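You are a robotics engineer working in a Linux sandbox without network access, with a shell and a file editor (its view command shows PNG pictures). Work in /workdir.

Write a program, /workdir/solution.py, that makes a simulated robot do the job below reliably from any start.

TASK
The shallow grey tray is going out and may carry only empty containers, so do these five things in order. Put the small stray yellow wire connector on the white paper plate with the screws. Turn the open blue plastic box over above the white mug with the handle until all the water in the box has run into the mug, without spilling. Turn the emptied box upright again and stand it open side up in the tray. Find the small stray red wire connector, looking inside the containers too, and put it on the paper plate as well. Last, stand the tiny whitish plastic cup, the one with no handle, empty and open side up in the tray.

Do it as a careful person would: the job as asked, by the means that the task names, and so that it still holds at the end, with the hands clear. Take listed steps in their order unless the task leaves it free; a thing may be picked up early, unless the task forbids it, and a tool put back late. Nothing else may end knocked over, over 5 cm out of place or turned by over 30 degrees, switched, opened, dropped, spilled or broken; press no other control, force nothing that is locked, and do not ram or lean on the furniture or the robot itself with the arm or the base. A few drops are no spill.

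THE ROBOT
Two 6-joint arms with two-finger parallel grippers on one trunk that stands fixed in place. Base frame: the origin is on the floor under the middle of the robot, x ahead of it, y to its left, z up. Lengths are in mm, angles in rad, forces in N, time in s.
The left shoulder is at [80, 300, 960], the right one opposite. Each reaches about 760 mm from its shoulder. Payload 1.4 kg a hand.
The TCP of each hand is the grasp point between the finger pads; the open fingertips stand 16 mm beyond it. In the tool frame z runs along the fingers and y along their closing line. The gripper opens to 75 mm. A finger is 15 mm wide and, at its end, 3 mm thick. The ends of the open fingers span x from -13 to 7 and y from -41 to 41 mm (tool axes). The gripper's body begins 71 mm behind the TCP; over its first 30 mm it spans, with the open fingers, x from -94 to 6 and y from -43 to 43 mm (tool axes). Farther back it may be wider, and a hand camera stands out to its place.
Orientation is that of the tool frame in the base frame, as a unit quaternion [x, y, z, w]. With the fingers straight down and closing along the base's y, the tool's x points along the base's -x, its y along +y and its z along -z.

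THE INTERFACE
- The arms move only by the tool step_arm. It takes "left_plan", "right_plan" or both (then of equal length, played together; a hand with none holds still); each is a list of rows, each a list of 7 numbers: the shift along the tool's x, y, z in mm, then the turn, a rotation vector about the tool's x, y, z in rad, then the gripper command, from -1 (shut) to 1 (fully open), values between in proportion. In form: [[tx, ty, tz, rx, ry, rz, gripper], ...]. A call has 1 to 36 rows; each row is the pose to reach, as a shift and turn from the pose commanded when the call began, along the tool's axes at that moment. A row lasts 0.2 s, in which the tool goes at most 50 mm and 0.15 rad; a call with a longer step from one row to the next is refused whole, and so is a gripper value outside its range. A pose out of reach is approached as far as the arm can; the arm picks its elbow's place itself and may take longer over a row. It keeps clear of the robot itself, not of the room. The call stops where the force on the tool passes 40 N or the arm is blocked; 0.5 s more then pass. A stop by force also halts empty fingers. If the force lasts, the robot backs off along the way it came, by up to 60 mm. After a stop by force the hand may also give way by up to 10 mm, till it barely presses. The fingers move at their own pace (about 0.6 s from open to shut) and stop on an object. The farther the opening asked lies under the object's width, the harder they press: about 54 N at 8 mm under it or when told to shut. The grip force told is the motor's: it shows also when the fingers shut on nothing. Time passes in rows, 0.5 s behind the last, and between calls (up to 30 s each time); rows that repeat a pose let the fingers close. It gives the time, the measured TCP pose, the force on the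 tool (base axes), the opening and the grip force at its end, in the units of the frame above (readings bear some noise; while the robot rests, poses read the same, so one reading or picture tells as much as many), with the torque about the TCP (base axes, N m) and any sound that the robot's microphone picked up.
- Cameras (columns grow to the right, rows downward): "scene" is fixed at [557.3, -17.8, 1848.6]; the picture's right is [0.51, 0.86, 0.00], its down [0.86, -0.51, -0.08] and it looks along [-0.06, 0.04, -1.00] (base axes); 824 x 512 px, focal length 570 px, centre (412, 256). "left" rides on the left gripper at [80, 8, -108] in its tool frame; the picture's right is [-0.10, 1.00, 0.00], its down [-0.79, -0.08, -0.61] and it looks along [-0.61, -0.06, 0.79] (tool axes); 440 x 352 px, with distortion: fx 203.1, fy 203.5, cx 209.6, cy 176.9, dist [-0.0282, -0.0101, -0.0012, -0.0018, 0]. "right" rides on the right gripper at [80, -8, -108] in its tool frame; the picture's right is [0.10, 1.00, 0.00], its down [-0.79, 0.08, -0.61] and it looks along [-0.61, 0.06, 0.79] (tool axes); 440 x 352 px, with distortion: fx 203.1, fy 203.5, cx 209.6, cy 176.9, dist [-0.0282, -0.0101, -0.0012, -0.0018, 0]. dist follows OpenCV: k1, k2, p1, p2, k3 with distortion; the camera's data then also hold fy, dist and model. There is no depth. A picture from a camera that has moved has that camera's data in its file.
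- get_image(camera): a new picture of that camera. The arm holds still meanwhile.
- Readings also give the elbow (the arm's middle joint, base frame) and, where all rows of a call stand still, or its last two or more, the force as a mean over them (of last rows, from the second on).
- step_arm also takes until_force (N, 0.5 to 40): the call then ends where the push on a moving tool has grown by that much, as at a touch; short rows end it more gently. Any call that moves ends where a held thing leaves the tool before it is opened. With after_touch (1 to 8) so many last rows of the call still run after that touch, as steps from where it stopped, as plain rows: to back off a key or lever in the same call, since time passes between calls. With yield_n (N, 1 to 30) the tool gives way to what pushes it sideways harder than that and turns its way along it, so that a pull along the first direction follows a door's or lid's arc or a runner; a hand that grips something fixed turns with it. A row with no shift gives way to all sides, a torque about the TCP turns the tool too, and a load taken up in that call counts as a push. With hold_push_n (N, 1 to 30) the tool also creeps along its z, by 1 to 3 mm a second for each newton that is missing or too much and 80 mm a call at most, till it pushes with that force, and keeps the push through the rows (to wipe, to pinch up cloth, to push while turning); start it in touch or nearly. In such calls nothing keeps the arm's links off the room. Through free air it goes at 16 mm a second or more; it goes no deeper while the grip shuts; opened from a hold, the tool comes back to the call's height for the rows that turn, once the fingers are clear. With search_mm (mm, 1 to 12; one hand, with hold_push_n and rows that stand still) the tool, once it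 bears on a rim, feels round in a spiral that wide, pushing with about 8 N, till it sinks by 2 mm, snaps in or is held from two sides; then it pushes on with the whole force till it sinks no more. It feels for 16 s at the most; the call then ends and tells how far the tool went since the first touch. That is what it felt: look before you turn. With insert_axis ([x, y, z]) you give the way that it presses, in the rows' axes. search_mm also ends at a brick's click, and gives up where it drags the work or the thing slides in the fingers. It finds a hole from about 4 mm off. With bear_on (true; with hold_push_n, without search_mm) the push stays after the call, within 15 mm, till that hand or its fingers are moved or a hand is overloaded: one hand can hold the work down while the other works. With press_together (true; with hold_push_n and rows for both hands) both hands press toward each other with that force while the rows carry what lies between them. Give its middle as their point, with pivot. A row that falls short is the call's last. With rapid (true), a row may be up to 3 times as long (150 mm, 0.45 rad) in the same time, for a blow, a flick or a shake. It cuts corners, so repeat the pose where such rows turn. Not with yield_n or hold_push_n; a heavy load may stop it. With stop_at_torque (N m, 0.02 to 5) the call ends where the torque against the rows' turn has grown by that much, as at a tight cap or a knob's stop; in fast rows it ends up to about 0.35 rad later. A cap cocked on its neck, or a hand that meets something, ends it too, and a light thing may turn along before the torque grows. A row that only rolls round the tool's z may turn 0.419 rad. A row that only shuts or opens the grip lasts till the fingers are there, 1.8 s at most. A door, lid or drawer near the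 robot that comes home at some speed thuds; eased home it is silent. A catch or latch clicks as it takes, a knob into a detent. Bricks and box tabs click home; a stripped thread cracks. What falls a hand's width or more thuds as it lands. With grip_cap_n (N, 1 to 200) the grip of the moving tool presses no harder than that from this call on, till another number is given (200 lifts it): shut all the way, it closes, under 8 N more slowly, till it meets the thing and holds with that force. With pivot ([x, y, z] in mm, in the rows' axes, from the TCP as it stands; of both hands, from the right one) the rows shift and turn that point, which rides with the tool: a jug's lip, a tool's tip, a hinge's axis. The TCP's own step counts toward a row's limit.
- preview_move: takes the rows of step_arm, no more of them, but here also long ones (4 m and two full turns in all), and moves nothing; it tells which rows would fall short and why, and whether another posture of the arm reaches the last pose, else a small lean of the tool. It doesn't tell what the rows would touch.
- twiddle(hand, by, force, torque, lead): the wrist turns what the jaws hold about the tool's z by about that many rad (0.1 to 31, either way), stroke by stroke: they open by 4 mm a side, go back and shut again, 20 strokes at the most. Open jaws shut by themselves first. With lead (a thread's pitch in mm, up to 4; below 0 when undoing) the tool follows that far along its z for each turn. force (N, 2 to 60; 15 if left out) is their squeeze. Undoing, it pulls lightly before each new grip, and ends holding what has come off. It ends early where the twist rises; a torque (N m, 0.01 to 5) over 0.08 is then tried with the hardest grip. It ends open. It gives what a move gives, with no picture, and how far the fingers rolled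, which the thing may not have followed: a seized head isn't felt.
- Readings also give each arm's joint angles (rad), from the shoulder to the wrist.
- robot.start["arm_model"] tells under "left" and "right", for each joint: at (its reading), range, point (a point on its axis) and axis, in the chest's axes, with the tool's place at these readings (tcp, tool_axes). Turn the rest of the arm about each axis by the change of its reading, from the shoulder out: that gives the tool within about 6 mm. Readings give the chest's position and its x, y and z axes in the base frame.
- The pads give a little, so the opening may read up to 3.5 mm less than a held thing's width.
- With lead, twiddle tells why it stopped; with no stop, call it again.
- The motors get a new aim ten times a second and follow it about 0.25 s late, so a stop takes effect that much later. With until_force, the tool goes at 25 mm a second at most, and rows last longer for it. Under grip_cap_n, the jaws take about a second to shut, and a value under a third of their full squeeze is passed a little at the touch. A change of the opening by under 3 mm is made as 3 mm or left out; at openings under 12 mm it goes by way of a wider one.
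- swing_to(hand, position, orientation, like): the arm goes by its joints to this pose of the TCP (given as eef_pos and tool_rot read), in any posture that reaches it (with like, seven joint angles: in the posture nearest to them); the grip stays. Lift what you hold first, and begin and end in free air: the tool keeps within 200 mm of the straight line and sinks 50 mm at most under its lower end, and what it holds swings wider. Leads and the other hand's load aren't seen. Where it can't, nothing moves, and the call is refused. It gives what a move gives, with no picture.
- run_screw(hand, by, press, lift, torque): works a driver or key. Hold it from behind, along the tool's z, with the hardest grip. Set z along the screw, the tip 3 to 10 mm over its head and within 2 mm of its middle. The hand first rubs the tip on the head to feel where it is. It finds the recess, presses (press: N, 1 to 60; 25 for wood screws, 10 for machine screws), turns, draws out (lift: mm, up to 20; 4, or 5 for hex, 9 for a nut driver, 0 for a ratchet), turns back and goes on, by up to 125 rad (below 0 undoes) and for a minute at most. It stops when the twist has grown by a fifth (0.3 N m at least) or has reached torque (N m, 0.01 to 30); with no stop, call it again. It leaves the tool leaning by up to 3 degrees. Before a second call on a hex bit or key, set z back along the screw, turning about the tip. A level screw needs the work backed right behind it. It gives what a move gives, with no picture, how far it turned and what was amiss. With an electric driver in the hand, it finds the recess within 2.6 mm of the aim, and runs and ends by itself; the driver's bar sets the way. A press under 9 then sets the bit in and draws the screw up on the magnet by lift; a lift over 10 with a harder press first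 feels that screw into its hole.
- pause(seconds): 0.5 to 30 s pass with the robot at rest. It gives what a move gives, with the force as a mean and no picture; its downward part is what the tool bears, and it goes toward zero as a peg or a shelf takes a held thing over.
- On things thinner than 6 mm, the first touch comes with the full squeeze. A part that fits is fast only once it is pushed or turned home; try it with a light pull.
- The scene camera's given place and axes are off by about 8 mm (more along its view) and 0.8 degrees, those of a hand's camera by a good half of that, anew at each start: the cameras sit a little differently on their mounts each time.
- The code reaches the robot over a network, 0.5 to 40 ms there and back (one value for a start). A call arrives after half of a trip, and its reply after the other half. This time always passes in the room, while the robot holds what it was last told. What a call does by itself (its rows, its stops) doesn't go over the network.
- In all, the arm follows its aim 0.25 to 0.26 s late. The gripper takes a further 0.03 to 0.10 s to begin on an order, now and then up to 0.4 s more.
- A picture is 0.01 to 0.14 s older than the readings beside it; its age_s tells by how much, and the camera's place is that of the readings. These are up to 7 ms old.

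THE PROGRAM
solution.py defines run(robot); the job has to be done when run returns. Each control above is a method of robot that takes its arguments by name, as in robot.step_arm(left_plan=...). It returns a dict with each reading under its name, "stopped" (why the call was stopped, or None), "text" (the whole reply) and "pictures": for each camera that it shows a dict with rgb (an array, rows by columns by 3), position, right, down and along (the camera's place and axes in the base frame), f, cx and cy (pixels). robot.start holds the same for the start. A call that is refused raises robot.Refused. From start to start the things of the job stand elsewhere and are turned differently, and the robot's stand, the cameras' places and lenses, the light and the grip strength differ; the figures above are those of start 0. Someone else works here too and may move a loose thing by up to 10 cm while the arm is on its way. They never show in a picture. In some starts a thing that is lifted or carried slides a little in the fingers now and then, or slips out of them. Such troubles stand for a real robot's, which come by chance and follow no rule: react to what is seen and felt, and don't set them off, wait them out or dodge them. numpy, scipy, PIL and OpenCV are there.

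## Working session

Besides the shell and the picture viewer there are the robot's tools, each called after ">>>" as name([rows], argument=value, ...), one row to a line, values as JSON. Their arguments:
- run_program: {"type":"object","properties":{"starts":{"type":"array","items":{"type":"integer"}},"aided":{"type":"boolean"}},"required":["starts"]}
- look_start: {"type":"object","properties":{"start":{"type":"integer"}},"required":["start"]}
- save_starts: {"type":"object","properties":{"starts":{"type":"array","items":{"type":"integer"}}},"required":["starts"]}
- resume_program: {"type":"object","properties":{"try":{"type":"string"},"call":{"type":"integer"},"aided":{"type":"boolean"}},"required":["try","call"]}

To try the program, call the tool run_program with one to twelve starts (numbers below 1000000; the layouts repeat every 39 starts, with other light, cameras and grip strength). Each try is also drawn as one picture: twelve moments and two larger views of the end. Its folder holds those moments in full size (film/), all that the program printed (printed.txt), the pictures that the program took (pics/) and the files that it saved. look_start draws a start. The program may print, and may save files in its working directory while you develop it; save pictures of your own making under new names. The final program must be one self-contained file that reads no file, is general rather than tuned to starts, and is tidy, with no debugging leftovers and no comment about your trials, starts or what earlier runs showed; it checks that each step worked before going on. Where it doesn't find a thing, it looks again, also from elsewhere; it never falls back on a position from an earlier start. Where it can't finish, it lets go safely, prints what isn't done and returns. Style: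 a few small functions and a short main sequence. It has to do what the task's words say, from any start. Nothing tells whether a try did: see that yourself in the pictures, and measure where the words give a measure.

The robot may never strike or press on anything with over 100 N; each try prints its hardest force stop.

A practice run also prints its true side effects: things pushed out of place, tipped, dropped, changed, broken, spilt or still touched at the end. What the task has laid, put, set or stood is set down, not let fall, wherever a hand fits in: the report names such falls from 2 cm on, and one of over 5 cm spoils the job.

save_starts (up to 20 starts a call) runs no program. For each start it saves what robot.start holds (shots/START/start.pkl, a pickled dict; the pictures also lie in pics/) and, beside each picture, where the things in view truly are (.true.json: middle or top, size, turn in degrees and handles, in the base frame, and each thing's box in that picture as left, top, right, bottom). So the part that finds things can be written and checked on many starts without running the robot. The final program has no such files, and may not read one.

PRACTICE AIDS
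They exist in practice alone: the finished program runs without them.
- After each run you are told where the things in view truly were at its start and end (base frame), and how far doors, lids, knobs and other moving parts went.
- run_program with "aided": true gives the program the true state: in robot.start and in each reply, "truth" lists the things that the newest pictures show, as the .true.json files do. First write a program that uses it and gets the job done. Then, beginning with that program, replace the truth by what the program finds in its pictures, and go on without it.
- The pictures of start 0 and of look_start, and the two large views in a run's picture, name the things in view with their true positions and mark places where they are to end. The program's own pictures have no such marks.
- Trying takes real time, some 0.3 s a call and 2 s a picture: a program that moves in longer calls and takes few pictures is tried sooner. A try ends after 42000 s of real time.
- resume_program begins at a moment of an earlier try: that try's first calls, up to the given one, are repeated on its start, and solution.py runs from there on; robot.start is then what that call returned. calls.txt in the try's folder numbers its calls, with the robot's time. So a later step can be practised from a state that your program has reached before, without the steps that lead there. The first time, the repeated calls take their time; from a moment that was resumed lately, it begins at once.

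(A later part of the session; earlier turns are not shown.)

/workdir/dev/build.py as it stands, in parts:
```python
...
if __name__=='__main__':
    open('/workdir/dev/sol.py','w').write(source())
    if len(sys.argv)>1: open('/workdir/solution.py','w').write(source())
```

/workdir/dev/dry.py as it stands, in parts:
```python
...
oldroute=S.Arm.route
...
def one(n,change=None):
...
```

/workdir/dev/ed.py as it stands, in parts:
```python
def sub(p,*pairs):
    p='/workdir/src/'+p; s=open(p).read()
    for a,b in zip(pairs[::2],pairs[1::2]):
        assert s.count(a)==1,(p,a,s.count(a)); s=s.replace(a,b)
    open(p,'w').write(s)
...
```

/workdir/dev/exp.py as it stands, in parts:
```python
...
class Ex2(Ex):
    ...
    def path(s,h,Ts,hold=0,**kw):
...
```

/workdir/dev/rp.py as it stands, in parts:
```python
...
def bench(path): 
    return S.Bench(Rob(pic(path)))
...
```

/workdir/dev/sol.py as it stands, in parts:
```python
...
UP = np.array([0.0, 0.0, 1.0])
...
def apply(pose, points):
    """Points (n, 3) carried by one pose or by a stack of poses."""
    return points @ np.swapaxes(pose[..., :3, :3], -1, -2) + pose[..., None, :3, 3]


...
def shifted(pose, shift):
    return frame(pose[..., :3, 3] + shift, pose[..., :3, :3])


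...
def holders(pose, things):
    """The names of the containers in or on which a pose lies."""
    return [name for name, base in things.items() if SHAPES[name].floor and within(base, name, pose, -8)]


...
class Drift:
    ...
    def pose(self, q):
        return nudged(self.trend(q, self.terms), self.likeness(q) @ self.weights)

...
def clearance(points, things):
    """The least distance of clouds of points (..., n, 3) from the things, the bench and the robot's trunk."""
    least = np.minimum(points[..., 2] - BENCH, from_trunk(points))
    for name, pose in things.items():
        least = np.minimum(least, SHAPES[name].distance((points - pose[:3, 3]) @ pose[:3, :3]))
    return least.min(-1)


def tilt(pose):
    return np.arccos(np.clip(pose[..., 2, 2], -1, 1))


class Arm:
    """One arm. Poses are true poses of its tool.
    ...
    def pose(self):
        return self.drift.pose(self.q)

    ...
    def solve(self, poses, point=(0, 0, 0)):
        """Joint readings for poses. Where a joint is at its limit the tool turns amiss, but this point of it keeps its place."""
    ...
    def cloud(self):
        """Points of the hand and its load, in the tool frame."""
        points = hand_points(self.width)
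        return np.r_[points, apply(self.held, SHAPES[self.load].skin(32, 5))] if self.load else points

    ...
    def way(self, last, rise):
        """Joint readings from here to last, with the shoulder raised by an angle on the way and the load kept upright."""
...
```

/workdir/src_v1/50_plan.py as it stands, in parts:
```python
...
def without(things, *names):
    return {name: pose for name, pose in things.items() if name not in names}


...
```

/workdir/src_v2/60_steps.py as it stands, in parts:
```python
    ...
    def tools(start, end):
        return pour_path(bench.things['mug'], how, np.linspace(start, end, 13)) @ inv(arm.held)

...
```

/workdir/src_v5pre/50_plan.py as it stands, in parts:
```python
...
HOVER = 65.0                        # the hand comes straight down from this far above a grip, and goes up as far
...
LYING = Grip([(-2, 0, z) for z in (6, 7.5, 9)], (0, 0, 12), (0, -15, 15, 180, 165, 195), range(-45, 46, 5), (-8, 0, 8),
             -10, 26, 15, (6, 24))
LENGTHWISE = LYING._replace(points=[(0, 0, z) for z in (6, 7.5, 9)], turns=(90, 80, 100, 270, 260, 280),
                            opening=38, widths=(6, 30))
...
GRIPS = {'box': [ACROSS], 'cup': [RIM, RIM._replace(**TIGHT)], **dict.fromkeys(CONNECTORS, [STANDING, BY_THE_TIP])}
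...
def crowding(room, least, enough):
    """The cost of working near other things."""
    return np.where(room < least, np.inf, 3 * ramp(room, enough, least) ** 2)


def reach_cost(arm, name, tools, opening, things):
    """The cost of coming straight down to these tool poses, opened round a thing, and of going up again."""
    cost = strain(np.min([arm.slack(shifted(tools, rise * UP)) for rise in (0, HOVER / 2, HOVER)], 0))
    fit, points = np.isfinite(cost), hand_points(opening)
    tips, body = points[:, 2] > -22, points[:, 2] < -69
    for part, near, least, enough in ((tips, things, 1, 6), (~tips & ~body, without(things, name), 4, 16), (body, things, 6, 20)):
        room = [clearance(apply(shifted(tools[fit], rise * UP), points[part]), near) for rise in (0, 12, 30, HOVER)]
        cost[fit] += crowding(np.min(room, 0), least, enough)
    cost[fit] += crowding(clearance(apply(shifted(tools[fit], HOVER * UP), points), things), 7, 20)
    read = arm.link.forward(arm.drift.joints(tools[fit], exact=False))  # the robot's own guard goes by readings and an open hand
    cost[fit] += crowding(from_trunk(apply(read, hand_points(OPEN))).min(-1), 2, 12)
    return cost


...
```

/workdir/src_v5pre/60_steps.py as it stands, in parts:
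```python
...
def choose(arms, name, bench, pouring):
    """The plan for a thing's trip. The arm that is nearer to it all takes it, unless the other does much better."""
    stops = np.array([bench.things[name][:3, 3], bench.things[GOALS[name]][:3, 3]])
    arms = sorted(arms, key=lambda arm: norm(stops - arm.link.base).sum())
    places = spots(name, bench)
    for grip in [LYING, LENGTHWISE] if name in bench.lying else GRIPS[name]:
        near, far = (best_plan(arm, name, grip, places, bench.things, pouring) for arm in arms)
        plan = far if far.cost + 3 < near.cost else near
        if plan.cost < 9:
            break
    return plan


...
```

```bash
cd /workdir/dev; cat > /tmp/e2.py <<'EOF'
import sys; sys.path.insert(0,'/workdir/dev')
from ed import *
sub('50_plan.py',
"""    cost[fit] += crowding(clearance(apply(shifted(tools[fit], HOVER * UP), points), things), 7, 20)
""","""    cost[fit] += crowding(clearance(apply(shifted(tools[fit], 12 * UP), points[tips]), without(things, name, 'cup')), 1, 12)
    cost[fit] += crowding(clearance(apply(shifted(tools[fit], HOVER * UP), points), things), 7, 20)
""")
sub('60_steps.py',
"""    for grip in [LYING, LENGTHWISE] if name in bench.lying else GRIPS[name]:
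""","""    lying = [LYING] if 'cup' in holders(bench.things[name], bench.things) else [LYING, LENGTHWISE]
    for grip in lying if name in bench.lying else GRIPS[name]:
""")
EOF
python3 /tmp/e2.py; python3 build.py
cat > /tmp/d34.py <<'EOF'
import sys; sys.path.insert(0,'/workdir/dev')
from dry import *
import dry
def route(arm,goal,th):
    try: return oldroute(arm,goal,th)
    except S.Failed:
        last=arm.solve(goal); print('q',np.degrees(arm.q),'->',np.degrees(last), 'lim',np.degrees(arm.link.low),np.degrees(arm.link.high))
        for rise in (0,0.08,0.16,0.25,0.35):
            j=arm.way(last,rise); P=arm.drift.pose(j); t=S.tilt(P@arm.held); room=S.clearance(S.apply(P,arm.cloud()),th)
            print(rise,'jump %.2f'%np.abs(np.diff(j,axis=0)).max(),'tilt %.2f'%t.max(),'room',room[::4])
        raise
S.Arm.route=route
for k in range(6): one(34)
EOF
python3 /tmp/d34.py 2>&1 | cut -c1-260
```

```text
q [ 3.1 50.1 71.1 68.4 61.4 70.6] -> [  43.7   53.7   52.9   64.3  118.7 -108.6] lim [-145.7  -85.7   35.5  -86.3   10.6 -115.7] [170.7 115.7 172.7  86.3 169.4 115.7]
0 jump 0.26 tilt 0.35 room [42.7 39.1 16.1  7.4  5.6  5.7  0.   0.   0.   1.8 20. ]
0.08 jump 0.27 tilt 0.43 room [42.7 50.8 14.   1.2  0.   2.7  5.7 12.1 21.5 24.8 20. ]
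0.16 jump 0.28 tilt 0.51 room [42.7 49.5 45.8 25.4 27.  32.8 40.7 53.4 57.8 48.6 20. ]
0.25 jump 0.28 tilt 0.60 room [ 42.7  54.6  78.7  56.2  57.1  63.8  74.4  95.9 100.   65.7  20. ]
0.35 jump 0.29 tilt 0.70 room [ 42.7  65.8 120.7 108.3  88.9  96.1 115.7 150.1 142.8  83.4  20. ]
q [-0.8 26.  93.6 72.  62.1 66.3] -> [  43.7   53.7   52.9   64.3  118.7 -108.6] lim [-145.7  -85.7   35.5  -86.3   10.6 -115.7] [170.7 115.7 172.7  86.3 169.4 115.7]
0 jump 0.48 tilt 0.45 room [103.1  87.7  73.9  62.8   6.4   3.8   3.3   4.    3.8  11.3  20. ]
0.08 jump 0.44 tilt 0.53 room [103.1 105.8  97.   86.9  35.1  33.6  35.2  39.2  36.4  30.1  20. ]
0.16 jump 0.50 tilt 0.61 room [103.1 123.8 123.5 114.2  61.1  62.   64.9  71.2  69.7  49.   20. ]
0.25 jump 0.49 tilt 0.70 room [103.1 136.3 143.3 146.8  89.3  91.4  98.2 110.5 105.6  65.7  20. ]
0.35 jump 0.47 tilt 0.80 room [103.1 146.8 120.9 161.3 171.8 125.8 137.4 162.5 142.8  83.4  20. ]
q [ 3.1 50.1 71.1 68.4 61.4 70.6] -> [  43.7   53.7   52.9   64.3  118.7 -108.6] lim [-145.7  -85.7   35.5  -86.3   10.6 -115.7] [170.7 115.7 172.7  86.3 169.4 115.7]
0 jump 0.26 tilt 0.35 room [42.7 39.1 16.1  7.4  5.6  5.7  0.   0.   0.   1.8 20. ]
0.08 jump 0.27 tilt 0.43 room [42.7 50.8 14.   1.2  0.   2.7  5.7 12.1 21.5 24.8 20. ]
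0.16 jump 0.28 tilt 0.51 room [42.7 49.5 45.8 25.4 27.  32.8 40.7 53.4 57.8 48.6 20. ]
0.25 jump 0.28 tilt 0.60 room [ 42.7  54.6  78.7  56.2  57.1  63.8  74.4  95.9 100.   65.7  20. ]
0.35 jump 0.29 tilt 0.70 room [ 42.7  65.8 120.7 108.3  88.9  96.1 115.7 150.1 142.8  83.4  20. ]
q [ 0.7 55.4 66.7 73.3 52.6 65.4] -> [  45.9   51.9   61.4   55.2  128.6 -108.1] lim [-145.7  -85.7   35.5  -86.3   10.6 -115.7] [170.7 115.7 172.7  86.3 169.4 115.7]
0 jump 0.28 tilt 0.47 room [42.7 33.4  9.3 -0.6 -1.2  2.6  0.   0.   0.   0.  20. ]
0.08 jump 0.27 tilt 0.55 room [42.7 47.1 14.3  4.2  0.   0.   0.   0.  10.5 20.6 20. ]
0.16 jump 0.29 tilt 0.63 room [42.7 48.2 11.3 13.3 13.1 18.1 21.2 37.1 50.1 47.8 20. ]
0.25 jump 0.29 tilt 0.72 room [42.7 52.8 54.6 38.9 38.7 44.8 55.1 81.7 94.5 65.  20. ]
0.35 jump 0.30 tilt 0.82 room [ 42.7  64.1 111.7  79.7  66.   72.9  95.5 140.3 141.4  82.5  20. ]
q [ 0.7 55.4 66.7 73.3 52.6 65.4] -> [  45.9   51.9   61.4   55.2  128.6 -108.1] lim [-145.7  -85.7   35.5  -86.3   10.6 -115.7] [170.7 115.7 172.7  86.3 169.4 115.7]
0 jump 0.28 tilt 0.47 room [42.7 33.4  9.3 -0.6 -1.2  2.6  0.   0.   0.   0.  20. ]
0.08 jump 0.27 tilt 0.55 room [42.7 47.1 14.3  4.2  0.   0.   0.   0.  10.5 20.6 20. ]
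0.16 jump 0.29 tilt 0.63 room [42.7 48.2 11.3 13.3 13.1 18.1 21.2 37.1 50.1 47.8 20. ]
0.25 jump 0.29 tilt 0.72 room [42.7 52.8 54.6 38.9 38.7 44.8 55.1 81.7 94.5 65.  20. ]
0.35 jump 0.30 tilt 0.82 room [ 42.7  64.1 111.7  79.7  66.   72.9  95.5 140.3 141.4  82.5  20. ]
q [ 3.1 50.1 71.1 68.4 61.4 70.6] -> [  43.7   53.7   52.9   64.3  118.7 -108.6] lim [-145.7  -85.7   35.5  -86.3   10.6 -115.7] [170.7 115.7 172.7  86.3 169.4 115.7]
0 jump 0.26 tilt 0.35 room [42.7 39.1 16.1  7.4  5.6  5.7  0.   0.   0.   1.8 20. ]
0.08 jump 0.27 tilt 0.43 room [42.7 50.8 14.   1.2  0.   2.7  5.7 12.1 21.5 24.8 20. ]
0.16 jump 0.28 tilt 0.51 room [42.7 49.5 45.8 25.4 27.  32.8 40.7 53.4 57.8 48.6 20. ]
0.25 jump 0.28 tilt 0.60 room [ 42.7  54.6  78.7  56.2  57.1  63.8  74.4  95.9 100.   65.7  20. ]
0.35 jump 0.29 tilt 0.70 room [ 42.7  65.8 120.7 108.3  88.9  96.1 115.7 150.1 142.8  83.4  20. ]
34 | y R 0.4 l-24 s0.69 | b L 3.9 l30 s0.33 P 1.6 s0.11 e53 j5 59 t115 !there is no clear way for the left h P 1.6 s0.11 e53 j5 59 t115 !there is no clear way for the left h | b L 3.9 l30 s0.33 P 1.6 s0.11 e53 j5 59 t115 !there is no clear way for the left h |
q [ 0.7 55.4 66.7 73.3 52.6 65.4] -> [  45.9   51.9   61.4   55.2  128.6 -108.1] lim [-145.7  -85.7   35.5  -86.3   10.6 -115.7] [170.7 115.7 172.7  86.3 169.4 115.7]
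0 jump 0.28 tilt 0.47 room [42.7 33.4  9.3 -0.6 -1.2  2.6  0.   0.   0.   0.  20. ]
0.08 jump 0.27 tilt 0.55 room [42.7 47.1 14.3  4.2  0.   0.   0.   0.  10.5 20.6 20. ]
0.16 jump 0.29 tilt 0.63 room [42.7 48.2 11.3 13.3 13.1 18.1 21.2 37.1 50.1 47.8 20. ]
0.25 jump 0.29 tilt 0.72 room [42.7 52.8 54.6 38.9 38.7 44.8 55.1 81.7 94.5 65.  20. ]
0.35 jump 0.30 tilt 0.82 room [ 42.7  64.1 111.7  79.7  66.   72.9  95.5 140.3 141.4  82.5  20. ]
q [-3.6 31.  91.7 75.8 53.9 60.3] -> [  45.9   51.9   61.4   55.2  128.6 -108.1] lim [-145.7  -85.7   35.5  -86.3   10.6 -115.7] [170.7 115.7 172.7  86.3 169.4 115.7]
0 jump 0.44 tilt 0.55 room [103.1  79.9  59.   57.7  11.7   9.6   3.4   0.    0.    3.6  20. ]
0.08 jump 0.40 tilt 0.63 room [103.1 101.7  82.8  72.3  18.5  14.9  17.   21.   24.3  25.3  20. ]
0.16 jump 0.52 tilt 0.72 room [103.1 124.4 110.3  94.6  40.7  40.8  44.3  54.   59.7  48.2  20. ]
0.25 jump 0.51 tilt 0.80 room [103.1 138.  147.2 128.3  62.7  67.4  76.   94.1  99.2  65.   20. ]
0.35 jump 0.51 tilt 0.90 room [103.1 150.1 139.4 154.3  98.6  97.7 114.6 155.5 141.4  82.5  20. ]
q [ 0.7 55.4 66.7 73.3 52.6 65.4] -> [  45.9   51.9   61.4   55.2  128.6 -108.1] lim [-145.7  -85.7   35.5  -86.3   10.6 -115.7] [170.7 115.7 172.7  86.3 169.4 115.7]
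0 jump 0.28 tilt 0.47 room [42.7 33.4  9.3 -0.6 -1.2  2.6  0.   0.   0.   0.  20. ]
0.08 jump 0.27 tilt 0.55 room [42.7 47.1 14.3  4.2  0.   0.   0.   0.  10.5 20.6 20. ]
0.16 jump 0.29 tilt 0.63 room [42.7 48.2 11.3 13.3 13.1 18.1 21.2 37.1 50.1 47.8 20. ]
0.25 jump 0.29 tilt 0.72 room [42.7 52.8 54.6 38.9 38.7 44.8 55.1 81.7 94.5 65.  20. ]
0.35 jump 0.30 tilt 0.82 room [ 42.7  64.1 111.7  79.7  66.   72.9  95.5 140.3 141.4  82.5  20. ]
q [ 0.7 55.4 66.7 73.3 52.6 65.4] -> [  45.9   51.9   61.4   55.2  128.6 -108.1] lim [-145.7  -85.7   35.5  -86.3   10.6 -115.7] [170.7 115.7 172.7  86.3 169.4 115.7]
0 jump 0.28 tilt 0.47 room [42.7 33.4  9.3 -0.6 -1.2  2.6  0.   0.   0.   0.  20. ]
0.08 jump 0.27 tilt 0.55 room [42.7 47.1 14.3  4.2  0.   0.   0.   0.  10.5 20.6 20. ]
0.16 jump 0.29 tilt 0.63 room [42.7 48.2 11.3 13.3 13.1 18.1 21.2 37.1 50.1 47.8 20. ]
0.25 jump 0.29 tilt 0.72 room [42.7 52.8 54.6 38.9 38.7 44.8 55.1 81.7 94.5 65.  20. ]
0.35 jump 0.30 tilt 0.82 room [ 42.7  64.1 111.7  79.7  66.   72.9  95.5 140.3 141.4  82.5  20. ]
q [ 0.7 55.4 66.7 73.3 52.6 65.4] -> [  45.9   51.9   61.4   55.2  128.6 -108.1] lim [-145.7  -85.7   35.5  -86.3   10.6 -115.7] [170.7 115.7 172.7  86.3 169.4 115.7]
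0 jump 0.28 tilt 0.47 room [42.7 33.4  9.3 -0.6 -1.2  2.6  0.   0.   0.   0.  20. ]
0.08 jump 0.27 tilt 0.55 room [42.7 47.1 14.3  4.2  0.   0.   0.   0.  10.5 20.6 20. ]
0.16 jump 0.29 tilt 0.63 room [42.7 48.2 11.3 13.3 13.1 18.1 21.2 37.1 50.1 47.8 20. ]
0.25 jump 0.29 tilt 0.72 room [42.7 52.8 54.6 38.9 38.7 44.8 55.1 81.7 94.5 65.  20. ]
0.35 jump 0.30 tilt 0.82 room [ 42.7  64.1 111.7  79.7  66.   72.9  95.5 140.3 141.4  82.5  20. ]
q [ 0.7 55.4 66.7 73.3 52.6 65.4] -> [  45.9   51.9   61.4   55.2  128.6 -108.1] lim [-145.7  -85.7   35.5  -86.3   10.6 -115.7] [170.7 115.7 172.7  86.3 169.4 115.7]
0 jump 0.28 tilt 0.47 room [42.7 33.4  9.3 -0.6 -1.2  2.6  0.   0.   0.   0.  20. ]
0.08 jump 0.27 tilt 0.55 room [42.7 47.1 14.3  4.2  0.   0.   0.   0.  10.5 20.6 20. ]
0.16 jump 0.29 tilt 0.63 room [42.7 48.2 11.3 13.3 13.1 18.1 21.2 37.1 50.1 47.8 20. ]
0.25 jump 0.29 tilt 0.72 room [42.7 52.8 54.6 38.9 38.7 44.8 55.1 81.7 94.5 65.  20. ]
0.35 jump 0.30 tilt 0.82 room [ 42.7  64.1 111.7  79.7  66.   72.9  95.5 140.3 141.4  82.5  20. ]
q [ 0.7 55.4 66.7 73.3 52.6 65.4] -> [  45.9   51.9   61.4   55.2  128.6 -108.1] lim [-145.7  -85.7   35.5  -86.3   10.6 -115.7] [170.7 115.7 172.7  86.3 169.4 115.7]
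0 jump 0.28 tilt 0.47 room [42.7 33.4  9.3 -0.6 -1.2  2.6  0.   0.   0.   0.  20. ]
0.08 jump 0.27 tilt 0.55 room [42.7 47.1 14.3  4.2  0.   0.   0.   0.  10.5 20.6 20. ]
0.16 jump 0.29 tilt 0.63 room [42.7 48.2 11.3 13.3 13.1 18.1 21.2 37.1 50.1 47.8 20. ]
0.25 jump 0.29 tilt 0.72 room [42.7 52.8 54.6 38.9 38.7 44.8 55.1 81.7 94.5 65.  20. ]
0.35 jump 0.30 tilt 0.82 room [ 42.7  64.1 111.7  79.7  66.   72.9  95.5 140.3 141.4  82.5  20. ]
q [ 0.7 55.4 66.7 73.3 52.6 65.4] -> [  45.9   51.9   61.4   55.2  128.6 -108.1] lim [-145.7  -85.7   35.5  -86.3   10.6 -115.7] [170.7 115.7 172.7  86.3 169.4 115.7]
0 jump 0.28 tilt 0.47 room [42.7 33.4  9.3 -0.6 -1.2  2.6  0.   0.   0.   0.  20. ]
0.08 jump 0.27 tilt 0.55 room [42.7 47.1 14.3  4.2  0.   0.   0.   0.  10.5 20.6 20. ]
0.16 jump 0.29 tilt 0.63 room [42.7 48.2 11.3 13.3 13.1 18.1 21.2 37.1 50.1 47.8 20. ]
0.25 jump 0.29 tilt 0.72 room [42.7 52.8 54.6 38.9 38.7 44.8 55.1 81.7 94.5 65.  20. ]
0.35 jump 0.30 tilt 0.82 room [ 42.7  64.1 111.7  79.7  66.   72.9  95.5 140.3 141.4  82.5  20. ]
q [ 0.7 55.4 66.7 73.3 52.6 65.4] -> [  45.9   51.9   61.4   55.2  128.6 -108.1] lim [-145.7  -85.7   35.5  -86.3   10.6 -115.7] [170.7 115.7 172.7  86.3 169.4 115.7]
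0 jump 0.28 tilt 0.47 room [42.7 33.4  9.3 -0.6 -1.2  2.6  0.   0.   0.   0.  20. ]
0.08 jump 0.27 tilt 0.55 room [42.7 47.1 14.3  4.2  0.   0.   0.   0.  10.5 20.6 20. ]
0.16 jump 0.29 tilt 0.63 room [42.7 48.2 11.3 13.3 13.1 18.1 21.2 37.1 50.1 47.8 20. ]
0.25 jump 0.29 tilt 0.72 room [42.7 52.8 54.6 38.9 38.7 44.8 55.1 81.7 94.5 65.  20. ]
0.35 jump 0.30 tilt 0.82 room [ 42.7  64.1 111.7  79.7  66.   72.9  95.5 140.3 141.4  82.5  20. ]
34 | y R 0.4 l-24 s0.38 | b L 3.8 l40 s0.27 P 0.4 s0.13 e61 j5 53 t125 !there is no clear way for the left h P 0.4 s0.13 e61 j5 53 t125 !there is no clear way for the left h | b L 3.8 l40 s0.27 P 0.4 s0.13 e61 j5 53 t125 !there is no clear way for the left h |
q [ 0.7 55.4 66.7 73.3 52.6 65.4] -> [  45.9   51.9   61.4   55.2  128.6 -108.1] lim [-145.7  -85.7   35.5  -86.3   10.6 -115.7] [170.7 115.7 172.7  86.3 169.4 115.7]
0 jump 0.28 tilt 0.47 room [42.7 33.4  9.3 -0.6 -1.2  2.6  0.   0.   0.   0.  20. ]
0.08 jump 0.27 tilt 0.55 room [42.7 47.1 14.3  4.2  0.   0.   0.   0.  10.5 20.6 20. ]
0.16 jump 0.29 tilt 0.63 room [42.7 48.2 11.3 13.3 13.1 18.1 21.2 37.1 50.1 47.8 20. ]
0.25 jump 0.29 tilt 0.72 room [42.7 52.8 54.6 38.9 38.7 44.8 55.1 81.7 94.5 65.  20. ]
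0.35 jump 0.30 tilt 0.82 room [ 42.7  64.1 111.7  79.7  66.   72.9  95.5 140.3 141.4  82.5  20. ]
q [-3.6 31.  91.7 75.8 53.9 60.3] -> [  45.9   51.9   61.4   55.2  128.6 -108.1] lim [-145.7  -85.7   35.5  -86.3   10.6 -115.7] [170.7 115.7 172.7  86.3 169.4 115.7]
0 jump 0.44 tilt 0.55 room [103.1  79.9  59.   57.7  11.7   9.6   3.4   0.    0.    3.6  20. ]
0.08 jump 0.40 tilt 0.63 room [103.1 101.7  82.8  72.3  18.5  14.9  17.   21.   24.3  25.3  20. ]
0.16 jump 0.52 tilt 0.72 room [103.1 124.4 110.3  94.6  40.7  40.8  44.3  54.   59.7  48.2  20. ]
0.25 jump 0.51 tilt 0.80 room [103.1 138.  147.2 128.3  62.7  67.4  76.   94.1  99.2  65.   20. ]
0.35 jump 0.51 tilt 0.90 room [103.1 150.1 139.4 154.3  98.6  97.7 114.6 155.5 141.4  82.5  20. ]
q [ 0.7 55.4 66.7 73.3 52.6 65.4] -> [  45.9   51.9   61.4   55.2  128.6 -108.1] lim [-145.7  -85.7   35.5  -86.3   10.6 -115.7] [170.7 115.7 172.7  86.3 169.4 115.7]
0 jump 0.28 tilt 0.47 room [42.7 33.4  9.3 -0.6 -1.2  2.6  0.   0.   0.   0.  20. ]
0.08 jump 0.27 tilt 0.55 room [42.7 47.1 14.3  4.2  0.   0.   0.   0.  10.5 20.6 20. ]
0.16 jump 0.29 tilt 0.63 room [42.7 48.2 11.3 13.3 13.1 18.1 21.2 37.1 50.1 47.8 20. ]
0.25 jump 0.29 tilt 0.72 room [42.7 52.8 54.6 38.9 38.7 44.8 55.1 81.7 94.5 65.  20. ]
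0.35 jump 0.30 tilt 0.82 room [ 42.7  64.1 111.7  79.7  66.   72.9  95.5 140.3 141.4  82.5  20. ]
q [ 0.7 55.4 66.7 73.3 52.6 65.4] -> [  45.9   51.9   61.4   55.2  128.6 -108.1] lim [-145.7  -85.7   35.5  -86.3   10.6 -115.7] [170.7 115.7 172.7  86.3 169.4 115.7]
0 jump 0.28 tilt 0.47 room [42.7 33.4  9.3 -0.6 -1.2  2.6  0.   0.   0.   0.  20. ]
0.08 jump 0.27 tilt 0.55 room [42.7 47.1 14.3  4.2  0.   0.   0.   0.  10.5 20.6 20. ]
0.16 jump 0.29 tilt 0.63 room [42.7 48.2 11.3 13.3 13.1 18.1 21.2 37.1 50.1 47.8 20. ]
0.25 jump 0.29 tilt 0.72 room [42.7 52.8 54.6 38.9 38.7 44.8 55.1 81.7 94.5 65.  20. ]
0.35 jump 0.30 tilt 0.82 room [ 42.7  64.1 111.7  79.7  66.   72.9  95.5 140.3 141.4  82.5  20. ]
q [ 0.7 55.4 66.7 73.3 52.6 65.4] -> [  45.9   51.9   61.4   55.2  128.6 -108.1] lim [-145.7  -85.7   35.5  -86.3   10.6 -115.7] [170.7 115.7 172.7  86.3 169.4 115.7]
0 jump 0.28 tilt 0.47 room [42.7 33.4  9.3 -0.6 -1.2  2.6  0.   0.   0.   0.  20. ]
0.08 jump 0.27 tilt 0.55 room [42.7 47.1 14.3  4.2  0.   0.   0.   0.  10.5 20.6 20. ]
0.16 jump 0.29 tilt 0.63 room [42.7 48.2 11.3 13.3 13.1 18.1 21.2 37.1 50.1 47.8 20. ]
0.25 jump 0.29 tilt 0.72 room [42.7 52.8 54.6 38.9 38.7 44.8 55.1 81.7 94.5 65.  20. ]
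0.35 jump 0.30 tilt 0.82 room [ 42.7  64.1 111.7  79.7  66.   72.9  95.5 140.3 141.4  82.5  20. ]
q [ 0.7 55.4 66.7 73.3 52.6 65.4] -> [  45.9   51.9   61.4   55.2  128.6 -108.1] lim [-145.7  -85.7   35.5  -86.3   10.6 -115.7] [170.7 115.7 172.7  86.3 169.4 115.7]
0 jump 0.28 tilt 0.47 room [42.7 33.4  9.3 -0.6 -1.2  2.6  0.   0.   0.   0.  20. ]
0.08 jump 0.27 tilt 0.55 room [42.7 47.1 14.3  4.2  0.   0.   0.   0.  10.5 20.6 20. ]
0.16 jump 0.29 tilt 0.63 room [42.7 48.2 11.3 13.3 13.1 18.1 21.2 37.1 50.1 47.8 20. ]
0.25 jump 0.29 tilt 0.72 room [42.7 52.8 54.6 38.9 38.7 44.8 55.1 81.7 94.5 65.  20. ]
0.35 jump 0.30 tilt 0.82 room [ 42.7  64.1 111.7  79.7  66.   72.9  95.5 140.3 141.4  82.5  20. ]
q [ 0.7 55.4 66.7 73.3 52.6 65.4] -> [  45.9   51.9   61.4   55.2  128.6 -108.1] lim [-145.7  -85.7   35.5  -86.3   10.6 -115.7] [170.7 115.7 172.7  86.3 169.4 115.7]
0 jump 0.28 tilt 0.47 room [42.7 33.4  9.3 -0.6 -1.2  2.6  0.   0.   0.   0.  20. ]
0.08 jump 0.27 tilt 0.55 room [42.7 47.1 14.3  4.2  0.   0.   0.   0.  10.5 20.6 20. ]
0.16 jump 0.29 tilt 0.63 room [42.7 48.2 11.3 13.3 13.1 18.1 21.2 37.1 50.1 47.8 20. ]
0.25 jump 0.29 tilt 0.72 room [42.7 52.8 54.6 38.9 38.7 44.8 55.1 81.7 94.5 65.  20. ]
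0.35 jump 0.30 tilt 0.82 room [ 42.7  64.1 111.7  79.7  66.   72.9  95.5 140.3 141.4  82.5  20. ]
q [ 3.1 50.1 71.1 68.4 61.4 70.6] -> [  43.7   53.7   52.9   64.3  118.7 -108.6] lim [-145.7  -85.7   35.5  -86.3   10.6 -115.7] [170.7 115.7 172.7  86.3 169.4 115.7]
0 jump 0.26 tilt 0.35 room [42.7 39.1 16.1  7.4  5.6  5.7  0.   0.   0.   1.8 20. ]
0.08 jump 0.27 tilt 0.43 room [42.7 50.8 14.   1.2  0.   2.7  5.7 12.1 21.5 24.8 20. ]
0.16 jump 0.28 tilt 0.51 room [42.7 49.5 45.8 25.4 27.  32.8 40.7 53.4 57.8 48.6 20. ]
0.25 jump 0.28 tilt 0.60 room [ 42.7  54.6  78.7  56.2  57.1  63.8  74.4  95.9 100.   65.7  20. ]
0.35 jump 0.29 tilt 0.70 room [ 42.7  65.8 120.7 108.3  88.9  96.1 115.7 150.1 142.8  83.4  20. ]
q [ 0.7 55.4 66.7 73.3 52.6 65.4] -> [  45.9   51.9   61.4   55.2  128.6 -108.1] lim [-145.7  -85.7   35.5  -86.3   10.6 -115.7] [170.7 115.7 172.7  86.3 169.4 115.7]
0 jump 0.28 tilt 0.47 room [42.7 33.4  9.3 -0.6 -1.2  2.6  0.   0.   0.   0.  20. ]
0.08 jump 0.27 tilt 0.55 room [42.7 47.1 14.3  4.2  0.   0.   0.   0.  10.5 20.6 20. ]
0.16 jump 0.29 tilt 0.63 room [42.7 48.2 11.3 13.3 13.1 18.1 21.2 37.1 50.1 47.8 20. ]
0.25 jump 0.29 tilt 0.72 room [42.7 52.8 54.6 38.9 38.7 44.8 55.1 81.7 94.5 65.  20. ]
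0.35 jump 0.30 tilt 0.82 room [ 42.7  64.1 111.7  79.7  66.   72.9  95.5 140.3 141.4  82.5  20. ]
q [ 0.7 55.4 66.7 73.3 52.6 65.4] -> [  45.9   51.9   61.4   55.2  128.6 -108.1] lim [-145.7  -85.7   35.5  -86.3   10.6 -115.7] [170.7 115.7 172.7  86.3 169.4 115.7]
0 jump 0.28 tilt 0.47 room [42.7 33.4  9.3 -0.6 -1.2  2.6  0.   0.   0.   0.  20. ]
0.08 jump 0.27 tilt 0.55 room [42.7 47.1 14.3  4.2  0.   0.   0.   0.  10.5 20.6 20. ]
0.16 jump 0.29 tilt 0.63 room [42.7 48.2 11.3 13.3 13.1 18.1 21.2 37.1 50.1 47.8 20. ]
0.25 jump 0.29 tilt 0.72 room [42.7 52.8 54.6 38.9 38.7 44.8 55.1 81.7 94.5 65.  20. ]
0.35 jump 0.30 tilt 0.82 room [ 42.7  64.1 111.7  79.7  66.   72.9  95.5 140.3 141.4  82.5  20. ]
q [ 0.7 55.4 66.7 73.3 52.6 65.4] -> [  45.9   51.9   61.4   55.2  128.6 -108.1] lim [-145.7  -85.7   35.5  -86.3   10.6 -115.7] [170.7 115.7 172.7  86.3 169.4 115.7]
0 jump 0.28 tilt 0.47 room [42.7 33.4  9.3 -0.6 -1.2  2.6  0.   0.   0.   0.  20. ]
0.08 jump 0.27 tilt 0.55 room [42.7 47.1 14.3  4.2  0.   0.   0.   0.  10.5 20.6 20. ]
0.16 jump 0.29 tilt 0.63 room [42.7 48.2 11.3 13.3 13.1 18.1 21.2 37.1 50.1 47.8 20. ]
0.25 jump 0.29 tilt 0.72 room [42.7 52.8 54.6 38.9 38.7 44.8 55.1 81.7 94.5 65.  20. ]
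0.35 jump 0.30 tilt 0.82 room [ 42.7  64.1 111.7  79.7  66.   72.9  95.5 140.3 141.4  82.5  20. ]
q [ 0.7 55.4 66.7 73.3 52.6 65.4] -> [  45.9   51.9   61.4   55.2  128.6 -108.1] lim [-145.7  -85.7   35.5  -86.3   10.6 -115.7] [170.7 115.7 172.7  86.3 169.4 115.7]
0 jump 0.28 tilt 0.47 room [42.7 33.4  9.3 -0.6 -1.2  2.6  0.   0.   0.   0.  20. ]
0.08 jump 0.27 tilt 0.55 room [42.7 47.1 14.3  4.2  0.   0.   0.   0.  10.5 20.6 20. ]
0.16 jump 0.29 tilt 0.63 room [42.7 48.2 11.3 13.3 13.1 18.1 21.2 37.1 50.1 47.8 20. ]
0.25 jump 0.29 tilt 0.72 room [42.7 52.8 54.6 38.9 38.7 44.8 55.1 81.7 94.5 65.  20. ]
0.35 jump 0.30 tilt 0.82 room [ 42.7  64.1 111.7  79.7  66.   72.9  95.5 140.3 141.4  82.5  20. ]
q [ 0.7 55.4 66.7 73.3 52.6 65.4] -> [  45.9   51.9   61.4   55.2  128.6 -108.1] lim [-145.7  -85.7   35.5  -86.3   10.6 -115.7] [170.7 115.7 172.7  86.3 169.4 115.7]
0 jump 0.28 tilt 0.47 room [42.7 33.4  9.3 -0.6 -1.2  2.6  0.   0.   0.   0.  20. ]
0.08 jump 0.27 tilt 0.55 room [42.7 47.1 14.3  4.2  0.   0.   0.   0.  10.5 20.6 20. ]
0.16 jump 0.29 tilt 0.63 room [42.7 48.2 11.3 13.3 13.1 18.1 21.2 37.1 50.1 47.8 20. ]
0.25 jump 0.29 tilt 0.72 room [42.7 52.8 54.6 38.9 38.7 44.8 55.1 81.7 94.5 65.  20. ]
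0.35 jump 0.30 tilt 0.82 room [ 42.7  64.1 111.7  79.7  66.   72.9  95.5 140.3 141.4  82.5  20. ]
34 | y R 0.4 l-24 s0.38 | b L 3.8 l40 s0.27 P 0.4 s0.13 e61 j5 53 t125 !there is no clear way for the left h P 0.4 s0.13 e61 j5 53 t125 !there is no clear way for the left h | b L 3.8 l40 s0.27 P 0.4 s0.13 e61 j5 53 t125 !there is no clear way for the left h |
q [ 0.7 55.4 66.7 73.3 52.6 65.4] -> [  45.9   51.9   61.4   55.2  128.6 -108.1] lim [-145.7  -85.7   35.5  -86.3   10.6 -115.7] [170.7 115.7 172.7  86.3 169.4 115.7]
0 jump 0.28 tilt 0.47 room [42.7 33.4  9.3 -0.6 -1.2  2.6  0.   0.   0.   0.  20. ]
0.08 jump 0.27 tilt 0.55 room [42.7 47.1 14.3  4.2  0.   0.   0.   0.  10.5 20.6 20. ]
0.16 jump 0.29 tilt 0.63 room [42.7 48.2 11.3 13.3 13.1 18.1 21.2 37.1 50.1 47.8 20. ]
0.25 jump 0.29 tilt 0.72 room [42.7 52.8 54.6 38.9 38.7 44.8 55.1 81.7 94.5 65.  20. ]
0.35 jump 0.30 tilt 0.82 room [ 42.7  64.1 111.7  79.7  66.   72.9  95.5 140.3 141.4  82.5  20. ]
q [-3.6 31.  91.7 75.8 53.9 60.3] -> [  45.9   51.9   61.4   55.2  128.6 -108.1] lim [-145.7  -85.7   35.5  -86.3   10.6 -115.7] [170.7 115.7 172.7  86.3 169.4 115.7]
0 jump 0.44 tilt 0.55 room [103.1  79.9  59.   57.7  11.7   9.6   3.4   0.    0.    3.6  20. ]
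0.08 jump 0.40 tilt 0.63 room [103.1 101.7  82.8  72.3  18.5  14.9  17.   21.   24.3  25.3  20. ]
0.16 jump 0.52 tilt 0.72 room [103.1 124.4 110.3  94.6  40.7  40.8  44.3  54.   59.7  48.2  20. ]
0.25 jump 0.51 tilt 0.80 room [103.1 138.  147.2 128.3  62.7  67.4  76.   94.1  99.2  65.   20. ]
0.35 jump 0.51 tilt 0.90 room [103.1 150.1 139.4 154.3  98.6  97.7 114.6 155.5 141.4  82.5  20. ]
q [ 0.7 55.4 66.7 73.3 52.6 65.4] -> [  45.9   51.9   61.4   55.2  128.6 -108.1] lim [-145.7  -85.7   35.5  -86.3   10.6 -115.7] [170.7 115.7 172.7  86.3 169.4 115.7]
0 jump 0.28 tilt 0.47 room [42.7 33.4  9.3 -0.6 -1.2  2.6  0.   0.   0.   0.  20. ]
0.08 jump 0.27 tilt 0.55 room [42.7 47.1 14.3  4.2  0.   0.   0.   0.  10.5 20.6 20. ]
0.16 jump 0.29 tilt 0.63 room [42.7 48.2 11.3 13.3 13.1 18.1 21.2 37.1 50.1 47.8 20. ]
0.25 jump 0.29 tilt 0.72 room [42.7 52.8 54.6 38.9 38.7 44.8 55.1 81.7 94.5 65.  20. ]
0.35 jump 0.30 tilt 0.82 room [ 42.7  64.1 111.7  79.7  66.   72.9  95.5 140.3 141.4  82.5  20. ]
q [ 0.7 55.4 66.7 73.3 52.6 65.4] -> [  45.9   51.9   61.4   55.2  128.6 -108.1] lim [-145.7  -85.7   35.5  -86.3   10.6 -115.7] [170.7 115.7 172.7  86.3 169.4 115.7]
0 jump 0.28 tilt 0.47 room [42.7 33.4  9.3 -0.6 -1.2  2.6  0.   0.   0.   0.  20. ]
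0.08 jump 0.27 tilt 0.55 room [42.7 47.1 14.3  4.2  0.   0.   0.   0.  10.5 20.6 20. ]
0.16 jump 0.29 tilt 0.63 room [42.7 48.2 11.3 13.3 13.1 18.1 21.2 37.1 50.1 47.8 20. ]
0.25 jump 0.29 tilt 0.72 room [42.7 52.8 54.6 38.9 38.7 44.8 55.1 81.7 94.5 65.  20. ]
0.35 jump 0.30 tilt 0.82 room [ 42.7  64.1 111.7  79.7  66.   72.9  95.5 140.3 141.4  82.5  20. ]
q [ 0.7 55.4 66.7 73.3 52.6 65.4] -> [  45.9   51.9   61.4   55.2  128.6 -108.1] lim [-145.7  -85.7   35.5  -86.3   10.6 -115.7] [170.7 115.7 172.7  86.3 169.4 115.7]
0 jump 0.28 tilt 0.47 room [42.7 33.4  9.3 -0.6 -1.2  2.6  0.   0.   0.   0.  20. ]
0.08 jump 0.27 tilt 0.55 room [42.7 47.1 14.3  4.2  0.   0.   0.   0.  10.5 20.6 20. ]
0.16 jump 0.29 tilt 0.63 room [42.7 48.2 11.3 13.3 13.1 18.1 21.2 37.1 50.1 47.8 20. ]
0.25 jump 0.29 tilt 0.72 room [42.7 52.8 54.6 38.9 38.7 44.8 55.1 81.7 94.5 65.  20. ]
0.35 jump 0.30 tilt 0.82 room [ 42.7  64.1 111.7  79.7  66.   72.9  95.5 140.3 141.4  82.5  20. ]
q [ 0.7 55.4 66.7 73.3 52.6 65.4] -> [  45.9   51.9   61.4   55.2  128.6 -108.1] lim [-145.7  -85.7   35.5  -86.3   10.6 -115.7] [170.7 115.7 172.7  86.3 169.4 115.7]
0 jump 0.28 tilt 0.47 room [42.7 33.4  9.3 -0.6 -1.2  2.6  0.   0.   0.   0.  20. ]
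0.08 jump 0.27 tilt 0.55 room [42.7 47.1 14.3  4.2  0.   0.   0.   0.  10.5 20.6 20. ]
0.16 jump 0.29 tilt 0.63 room [42.7 48.2 11.3 13.3 13.1 18.1 21.2 37.1 50.1 47.8 20. ]
0.25 jump 0.29 tilt 0.72 room [42.7 52.8 54.6 38.9 38.7 44.8 55.1 81.7 94.5 65.  20. ]
0.35 jump 0.30 tilt 0.82 room [ 42.7  64.1 111.7  79.7  66.   72.9  95.5 140.3 141.4  82.5  20. ]
q [ 0.7 55.4 66.7 73.3 52.6 65.4] -> [  45.9   51.9   61.4   55.2  128.6 -108.1] lim [-145.7  -85.7   35.5  -86.3   10.6 -115.7] [170.7 115.7 172.7  86.3 169.4 115.7]
0 jump 0.28 tilt 0.47 room [42.7 33.4  9.3 -0.6 -1.2  2.6  0.   0.   0.   0.  20. ]
0.08 jump 0.27 tilt 0.55 room [42.7 47.1 14.3  4.2  0.   0.   0.   0.  10.5 20.6 20. ]
0.16 jump 0.29 tilt 0.63 room [42.7 48.2 11.3 13.3 13.1 18.1 21.2 37.1 50.1 47.8 20. ]
0.25 jump 0.29 tilt 0.72 room [42.7 52.8 54.6 38.9 38.7 44.8 55.1 81.7 94.5 65.  20. ]
0.35 jump 0.30 tilt 0.82 room [ 42.7  64.1 111.7  79.7  66.   72.9  95.5 140.3 141.4  82.5  20. ]
q [  2.3  51.4  62.1  56.3  51.1 105.9] -> [ 62.6  46.   83.3  65.  127.8 -67.5] lim [-145.7  -85.7   35.5  -86.3   10.6 -115.7] [170.7 115.7 172.7  86.3 169.4 115.7]
0 jump 0.36 tilt 0.46 room [ 20.    0.    0.    2.9   0.  -11.6 -17.2 -16.3   0.   13.4  35.3]
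0.08 jump 0.37 tilt 0.54 room [20.  20.7 10.2  0.5  8.5  0.   1.6  2.5 18.8 34.3 35.3]
0.16 jump 0.37 tilt 0.62 room [20.  47.7 50.1 36.5 23.4 16.2 10.4 20.2 49.5 48.4 35.3]
0.25 jump 0.38 tilt 0.71 room [20.  64.8 94.2 79.9 57.1 51.5 47.7 61.5 77.3 56.8 35.3]
0.35 jump 0.37 tilt 0.81 room [ 20.   82.3 141.  139.4  98.1  82.8  74.9 115.4 100.7  55.8  35.3]
34 | y R 0.4 l-24 s0.54 | b L 3.8 l40 s0.27 P 0.4 s0.13 e61 j5 53 t125 !there is no clear way for the left h P 0.4 s0.13 e61 j5 53 t125 !there is no clear way for the left h | b L 3.7 l40 s0.27 P 0.4 s0.13 e61 j5 53 t125 !there is no clear way for the left h |
q [ 0.7 55.4 66.7 73.3 52.6 65.4] -> [  45.9   51.9   61.4   55.2  128.6 -108.1] lim [-145.7  -85.7   35.5  -86.3   10.6 -115.7] [170.7 115.7 172.7  86.3 169.4 115.7]
0 jump 0.28 tilt 0.47 room [42.7 33.4  9.3 -0.6 -1.2  2.6  0.   0.   0.   0.  20. ]
0.08 jump 0.27 tilt 0.55 room [42.7 47.1 14.3  4.2  0.   0.   0.   0.  10.5 20.6 20. ]
0.16 jump 0.29 tilt 0.63 room [42.7 48.2 11.3 13.3 13.1 18.1 21.2 37.1 50.1 47.8 20. ]
0.25 jump 0.29 tilt 0.72 room [42.7 52.8 54.6 38.9 38.7 44.8 55.1 81.7 94.5 65.  20. ]
0.35 jump 0.30 tilt 0.82 room [ 42.7  64.1 111.7  79.7  66.   72.9  95.5 140.3 141.4  82.5  20. ]
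q [-3.6 31.  91.7 75.8 53.9 60.3] -> [  45.9   51.9   61.4   55.2  128.6 -108.1] lim [-145.7  -85.7   35.5  -86.3   10.6 -115.7] [170.7 115.7 172.7  86.3 169.4 115.7]
0 jump 0.44 tilt 0.55 room [103.1  79.9  59.   57.7  11.7   9.6   3.4   0.    0.    3.6  20. ]
0.08 jump 0.40 tilt 0.63 room [103.1 101.7  82.8  72.3  18.5  14.9  17.   21.   24.3  25.3  20. ]
0.16 jump 0.52 tilt 0.72 room [103.1 124.4 110.3  94.6  40.7  40.8  44.3  54.   59.7  48.2  20. ]
0.25 jump 0.51 tilt 0.80 room [103.1 138.  147.2 128.3  62.7  67.4  76.   94.1  99.2  65.   20. ]
0.35 jump 0.51 tilt 0.90 room [103.1 150.1 139.4 154.3  98.6  97.7 114.6 155.5 141.4  82.5  20. ]
q [ 0.7 55.4 66.7 73.3 52.6 65.4] -> [  45.9   51.9   61.4   55.2  128.6 -108.1] lim [-145.7  -85.7   35.5  -86.3   10.6 -115.7] [170.7 115.7 172.7  86.3 169.4 115.7]
0 jump 0.28 tilt 0.47 room [42.7 33.4  9.3 -0.6 -1.2  2.6  0.   0.   0.   0.  20. ]
0.08 jump 0.27 tilt 0.55 room [42.7 47.1 14.3  4.2  0.   0.   0.   0.  10.5 20.6 20. ]
0.16 jump 0.29 tilt 0.63 room [42.7 48.2 11.3 13.3 13.1 18.1 21.2 37.1 50.1 47.8 20. ]
0.25 jump 0.29 tilt 0.72 room [42.7 52.8 54.6 38.9 38.7 44.8 55.1 81.7 94.5 65.  20. ]
0.35 jump 0.30 tilt 0.82 room [ 42.7  64.1 111.7  79.7  66.   72.9  95.5 140.3 141.4  82.5  20. ]
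q [ 0.7 55.4 66.7 73.3 52.6 65.4] -> [  45.9   51.9   61.4   55.2  128.6 -108.1] lim [-145.7  -85.7   35.5  -86.3   10.6 -115.7] [170.7 115.7 172.7  86.3 169.4 115.7]
0 jump 0.28 tilt 0.47 room [42.7 33.4  9.3 -0.6 -1.2  2.6  0.   0.   0.   0.  20. ]
0.08 jump 0.27 tilt 0.55 room [42.7 47.1 14.3  4.2  0.   0.   0.   0.  10.5 20.6 20. ]
0.16 jump 0.29 tilt 0.63 room [42.7 48.2 11.3 13.3 13.1 18.1 21.2 37.1 50.1 47.8 20. ]
0.25 jump 0.29 tilt 0.72 room [42.7 52.8 54.6 38.9 38.7 44.8 55.1 81.7 94.5 65.  20. ]
0.35 jump 0.30 tilt 0.82 room [ 42.7  64.1 111.7  79.7  66.   72.9  95.5 140.3 141.4  82.5  20. ]
q [ 0.7 55.4 66.7 73.3 52.6 65.4] -> [  45.9   51.9   61.4   55.2  128.6 -108.1] lim [-145.7  -85.7   35.5  -86.3   10.6 -115.7] [170.7 115.7 172.7  86.3 169.4 115.7]
0 jump 0.28 tilt 0.47 room [42.7 33.4  9.3 -0.6 -1.2  2.6  0.   0.   0.   0.  20. ]
0.08 jump 0.27 tilt 0.55 room [42.7 47.1 14.3  4.2  0.   0.   0.   0.  10.5 20.6 20. ]
0.16 jump 0.29 tilt 0.63 room [42.7 48.2 11.3 13.3 13.1 18.1 21.2 37.1 50.1 47.8 20. ]
0.25 jump 0.29 tilt 0.72 room [42.7 52.8 54.6 38.9 38.7 44.8 55.1 81.7 94.5 65.  20. ]
0.35 jump 0.30 tilt 0.82 room [ 42.7  64.1 111.7  79.7  66.   72.9  95.5 140.3 141.4  82.5  20. ]
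q [ 0.7 55.4 66.7 73.3 52.6 65.4] -> [  45.9   51.9   61.4   55.2  128.6 -108.1] lim [-145.7  -85.7   35.5  -86.3   10.6 -115.7] [170.7 115.7 172.7  86.3 169.4 115.7]
0 jump 0.28 tilt 0.47 room [42.7 33.4  9.3 -0.6 -1.2  2.6  0.   0.   0.   0.  20. ]
0.08 jump 0.27 tilt 0.55 room [42.7 47.1 14.3  4.2  0.   0.   0.   0.  10.5 20.6 20. ]
0.16 jump 0.29 tilt 0.63 room [42.7 48.2 11.3 13.3 13.1 18.1 21.2 37.1 50.1 47.8 20. ]
0.25 jump 0.29 tilt 0.72 room [42.7 52.8 54.6 38.9 38.7 44.8 55.1 81.7 94.5 65.  20. ]
0.35 jump 0.30 tilt 0.82 room [ 42.7  64.1 111.7  79.7  66.   72.9  95.5 140.3 141.4  82.5  20. ]
q [ 3.1 50.1 71.1 68.4 61.4 70.6] -> [  43.7   53.7   52.9   64.3  118.7 -108.6] lim [-145.7  -85.7   35.5  -86.3   10.6 -115.7] [170.7 115.7 172.7  86.3 169.4 115.7]
0 jump 0.26 tilt 0.35 room [42.7 39.1 16.1  7.4  5.6  5.7  0.   0.   0.   1.8 20. ]
0.08 jump 0.27 tilt 0.43 room [42.7 50.8 14.   1.2  0.   2.7  5.7 12.1 21.5 24.8 20. ]
0.16 jump 0.28 tilt 0.51 room [42.7 49.5 45.8 25.4 27.  32.8 40.7 53.4 57.8 48.6 20. ]
0.25 jump 0.28 tilt 0.60 room [ 42.7  54.6  78.7  56.2  57.1  63.8  74.4  95.9 100.   65.7  20. ]
0.35 jump 0.29 tilt 0.70 room [ 42.7  65.8 120.7 108.3  88.9  96.1 115.7 150.1 142.8  83.4  20. ]
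q [ 0.7 55.4 66.7 73.3 52.6 65.4] -> [  45.9   51.9   61.4   55.2  128.6 -108.1] lim [-145.7  -85.7   35.5  -86.3   10.6 -115.7] [170.7 115.7 172.7  86.3 169.4 115.7]
0 jump 0.28 tilt 0.47 room [42.7 33.4  9.3 -0.6 -1.2  2.6  0.   0.   0.   0.  20. ]
0.08 jump 0.27 tilt 0.55 room [42.7 47.1 14.3  4.2  0.   0.   0.   0.  10.5 20.6 20. ]
0.16 jump 0.29 tilt 0.63 room [42.7 48.2 11.3 13.3 13.1 18.1 21.2 37.1 50.1 47.8 20. ]
0.25 jump 0.29 tilt 0.72 room [42.7 52.8 54.6 38.9 38.7 44.8 55.1 81.7 94.5 65.  20. ]
0.35 jump 0.30 tilt 0.82 room [ 42.7  64.1 111.7  79.7  66.   72.9  95.5 140.3 141.4  82.5  20. ]
34 | y R 0.4 l-24 s0.34 | b L 3.8 l40 s0.27 P 0.4 s0.13 e61 j5 53 t125 !there is no clear way for the left h P 0.4 s0.13 e61 j5 53 t125 !there is no clear way for the left h | b L 3.8 l40 s0.27 P 0.4 s0.13 e61 j5 53 t125 !there is no clear way for the left h |
q [ 3.1 50.1 71.1 68.4 61.4 70.6] -> [  43.7   53.7   52.9   64.3  118.7 -108.6] lim [-145.7  -85.7   35.5  -86.3   10.6 -115.7] [170.7 115.7 172.7  86.3 169.4 115.7]
0 jump 0.26 tilt 0.35 room [42.7 39.1 16.1  7.4  5.6  5.7  0.   0.   0.   1.8 20. ]
0.08 jump 0.27 tilt 0.43 room [42.7 50.8 14.   1.2  0.   2.7  5.7 12.1 21.5 24.8 20. ]
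0.16 jump 0.28 tilt 0.51 room [42.7 49.5 45.8 25.4 27.  32.8 40.7 53.4 57.8 48.6 20. ]
0.25 jump 0.28 tilt 0.60 room [ 42.7  54.6  78.7  56.2  57.1  63.8  74.4  95.9 100.   65.7  20. ]
0.35 jump 0.29 tilt 0.70 room [ 42.7  65.8 120.7 108.3  88.9  96.1 115.7 150.1 142.8  83.4  20. ]
q [-0.8 26.  93.6 72.  62.1 66.3] -> [  43.7   53.7   52.9   64.3  118.7 -108.6] lim [-145.7  -85.7   35.5  -86.3   10.6 -115.7] [170.7 115.7 172.7  86.3 169.4 115.7]
0 jump 0.48 tilt 0.45 room [103.1  87.7  73.9  62.8   6.4   3.8   3.3   4.    3.8  11.3  20. ]
0.08 jump 0.44 tilt 0.53 room [103.1 105.8  97.   86.9  35.1  33.6  35.2  39.2  36.4  30.1  20. ]
0.16 jump 0.50 tilt 0.61 room [103.1 123.8 123.5 114.2  61.1  62.   64.9  71.2  69.7  49.   20. ]
0.25 jump 0.49 tilt 0.70 room [103.1 136.3 143.3 146.8  89.3  91.4  98.2 110.5 105.6  65.7  20. ]
0.35 jump 0.47 tilt 0.80 room [103.1 146.8 120.9 161.3 171.8 125.8 137.4 162.5 142.8  83.4  20. ]
34 | y R 0.4 l-24 s0.72 | b L 3.9 l30 s0.33 P 1.6 s0.11 e53 j5 59 t115 !there is no clear way for the left h P 1.6 s0.11 e53 j5 59 t115 !there is no clear way for the left h | b L 3.8 l-40 s0.18 P 3.2 s0.19 e63 j5 69 t105 | r R 1.3 l-32 s0.27 | c R 1.2 l0 s0.4
```

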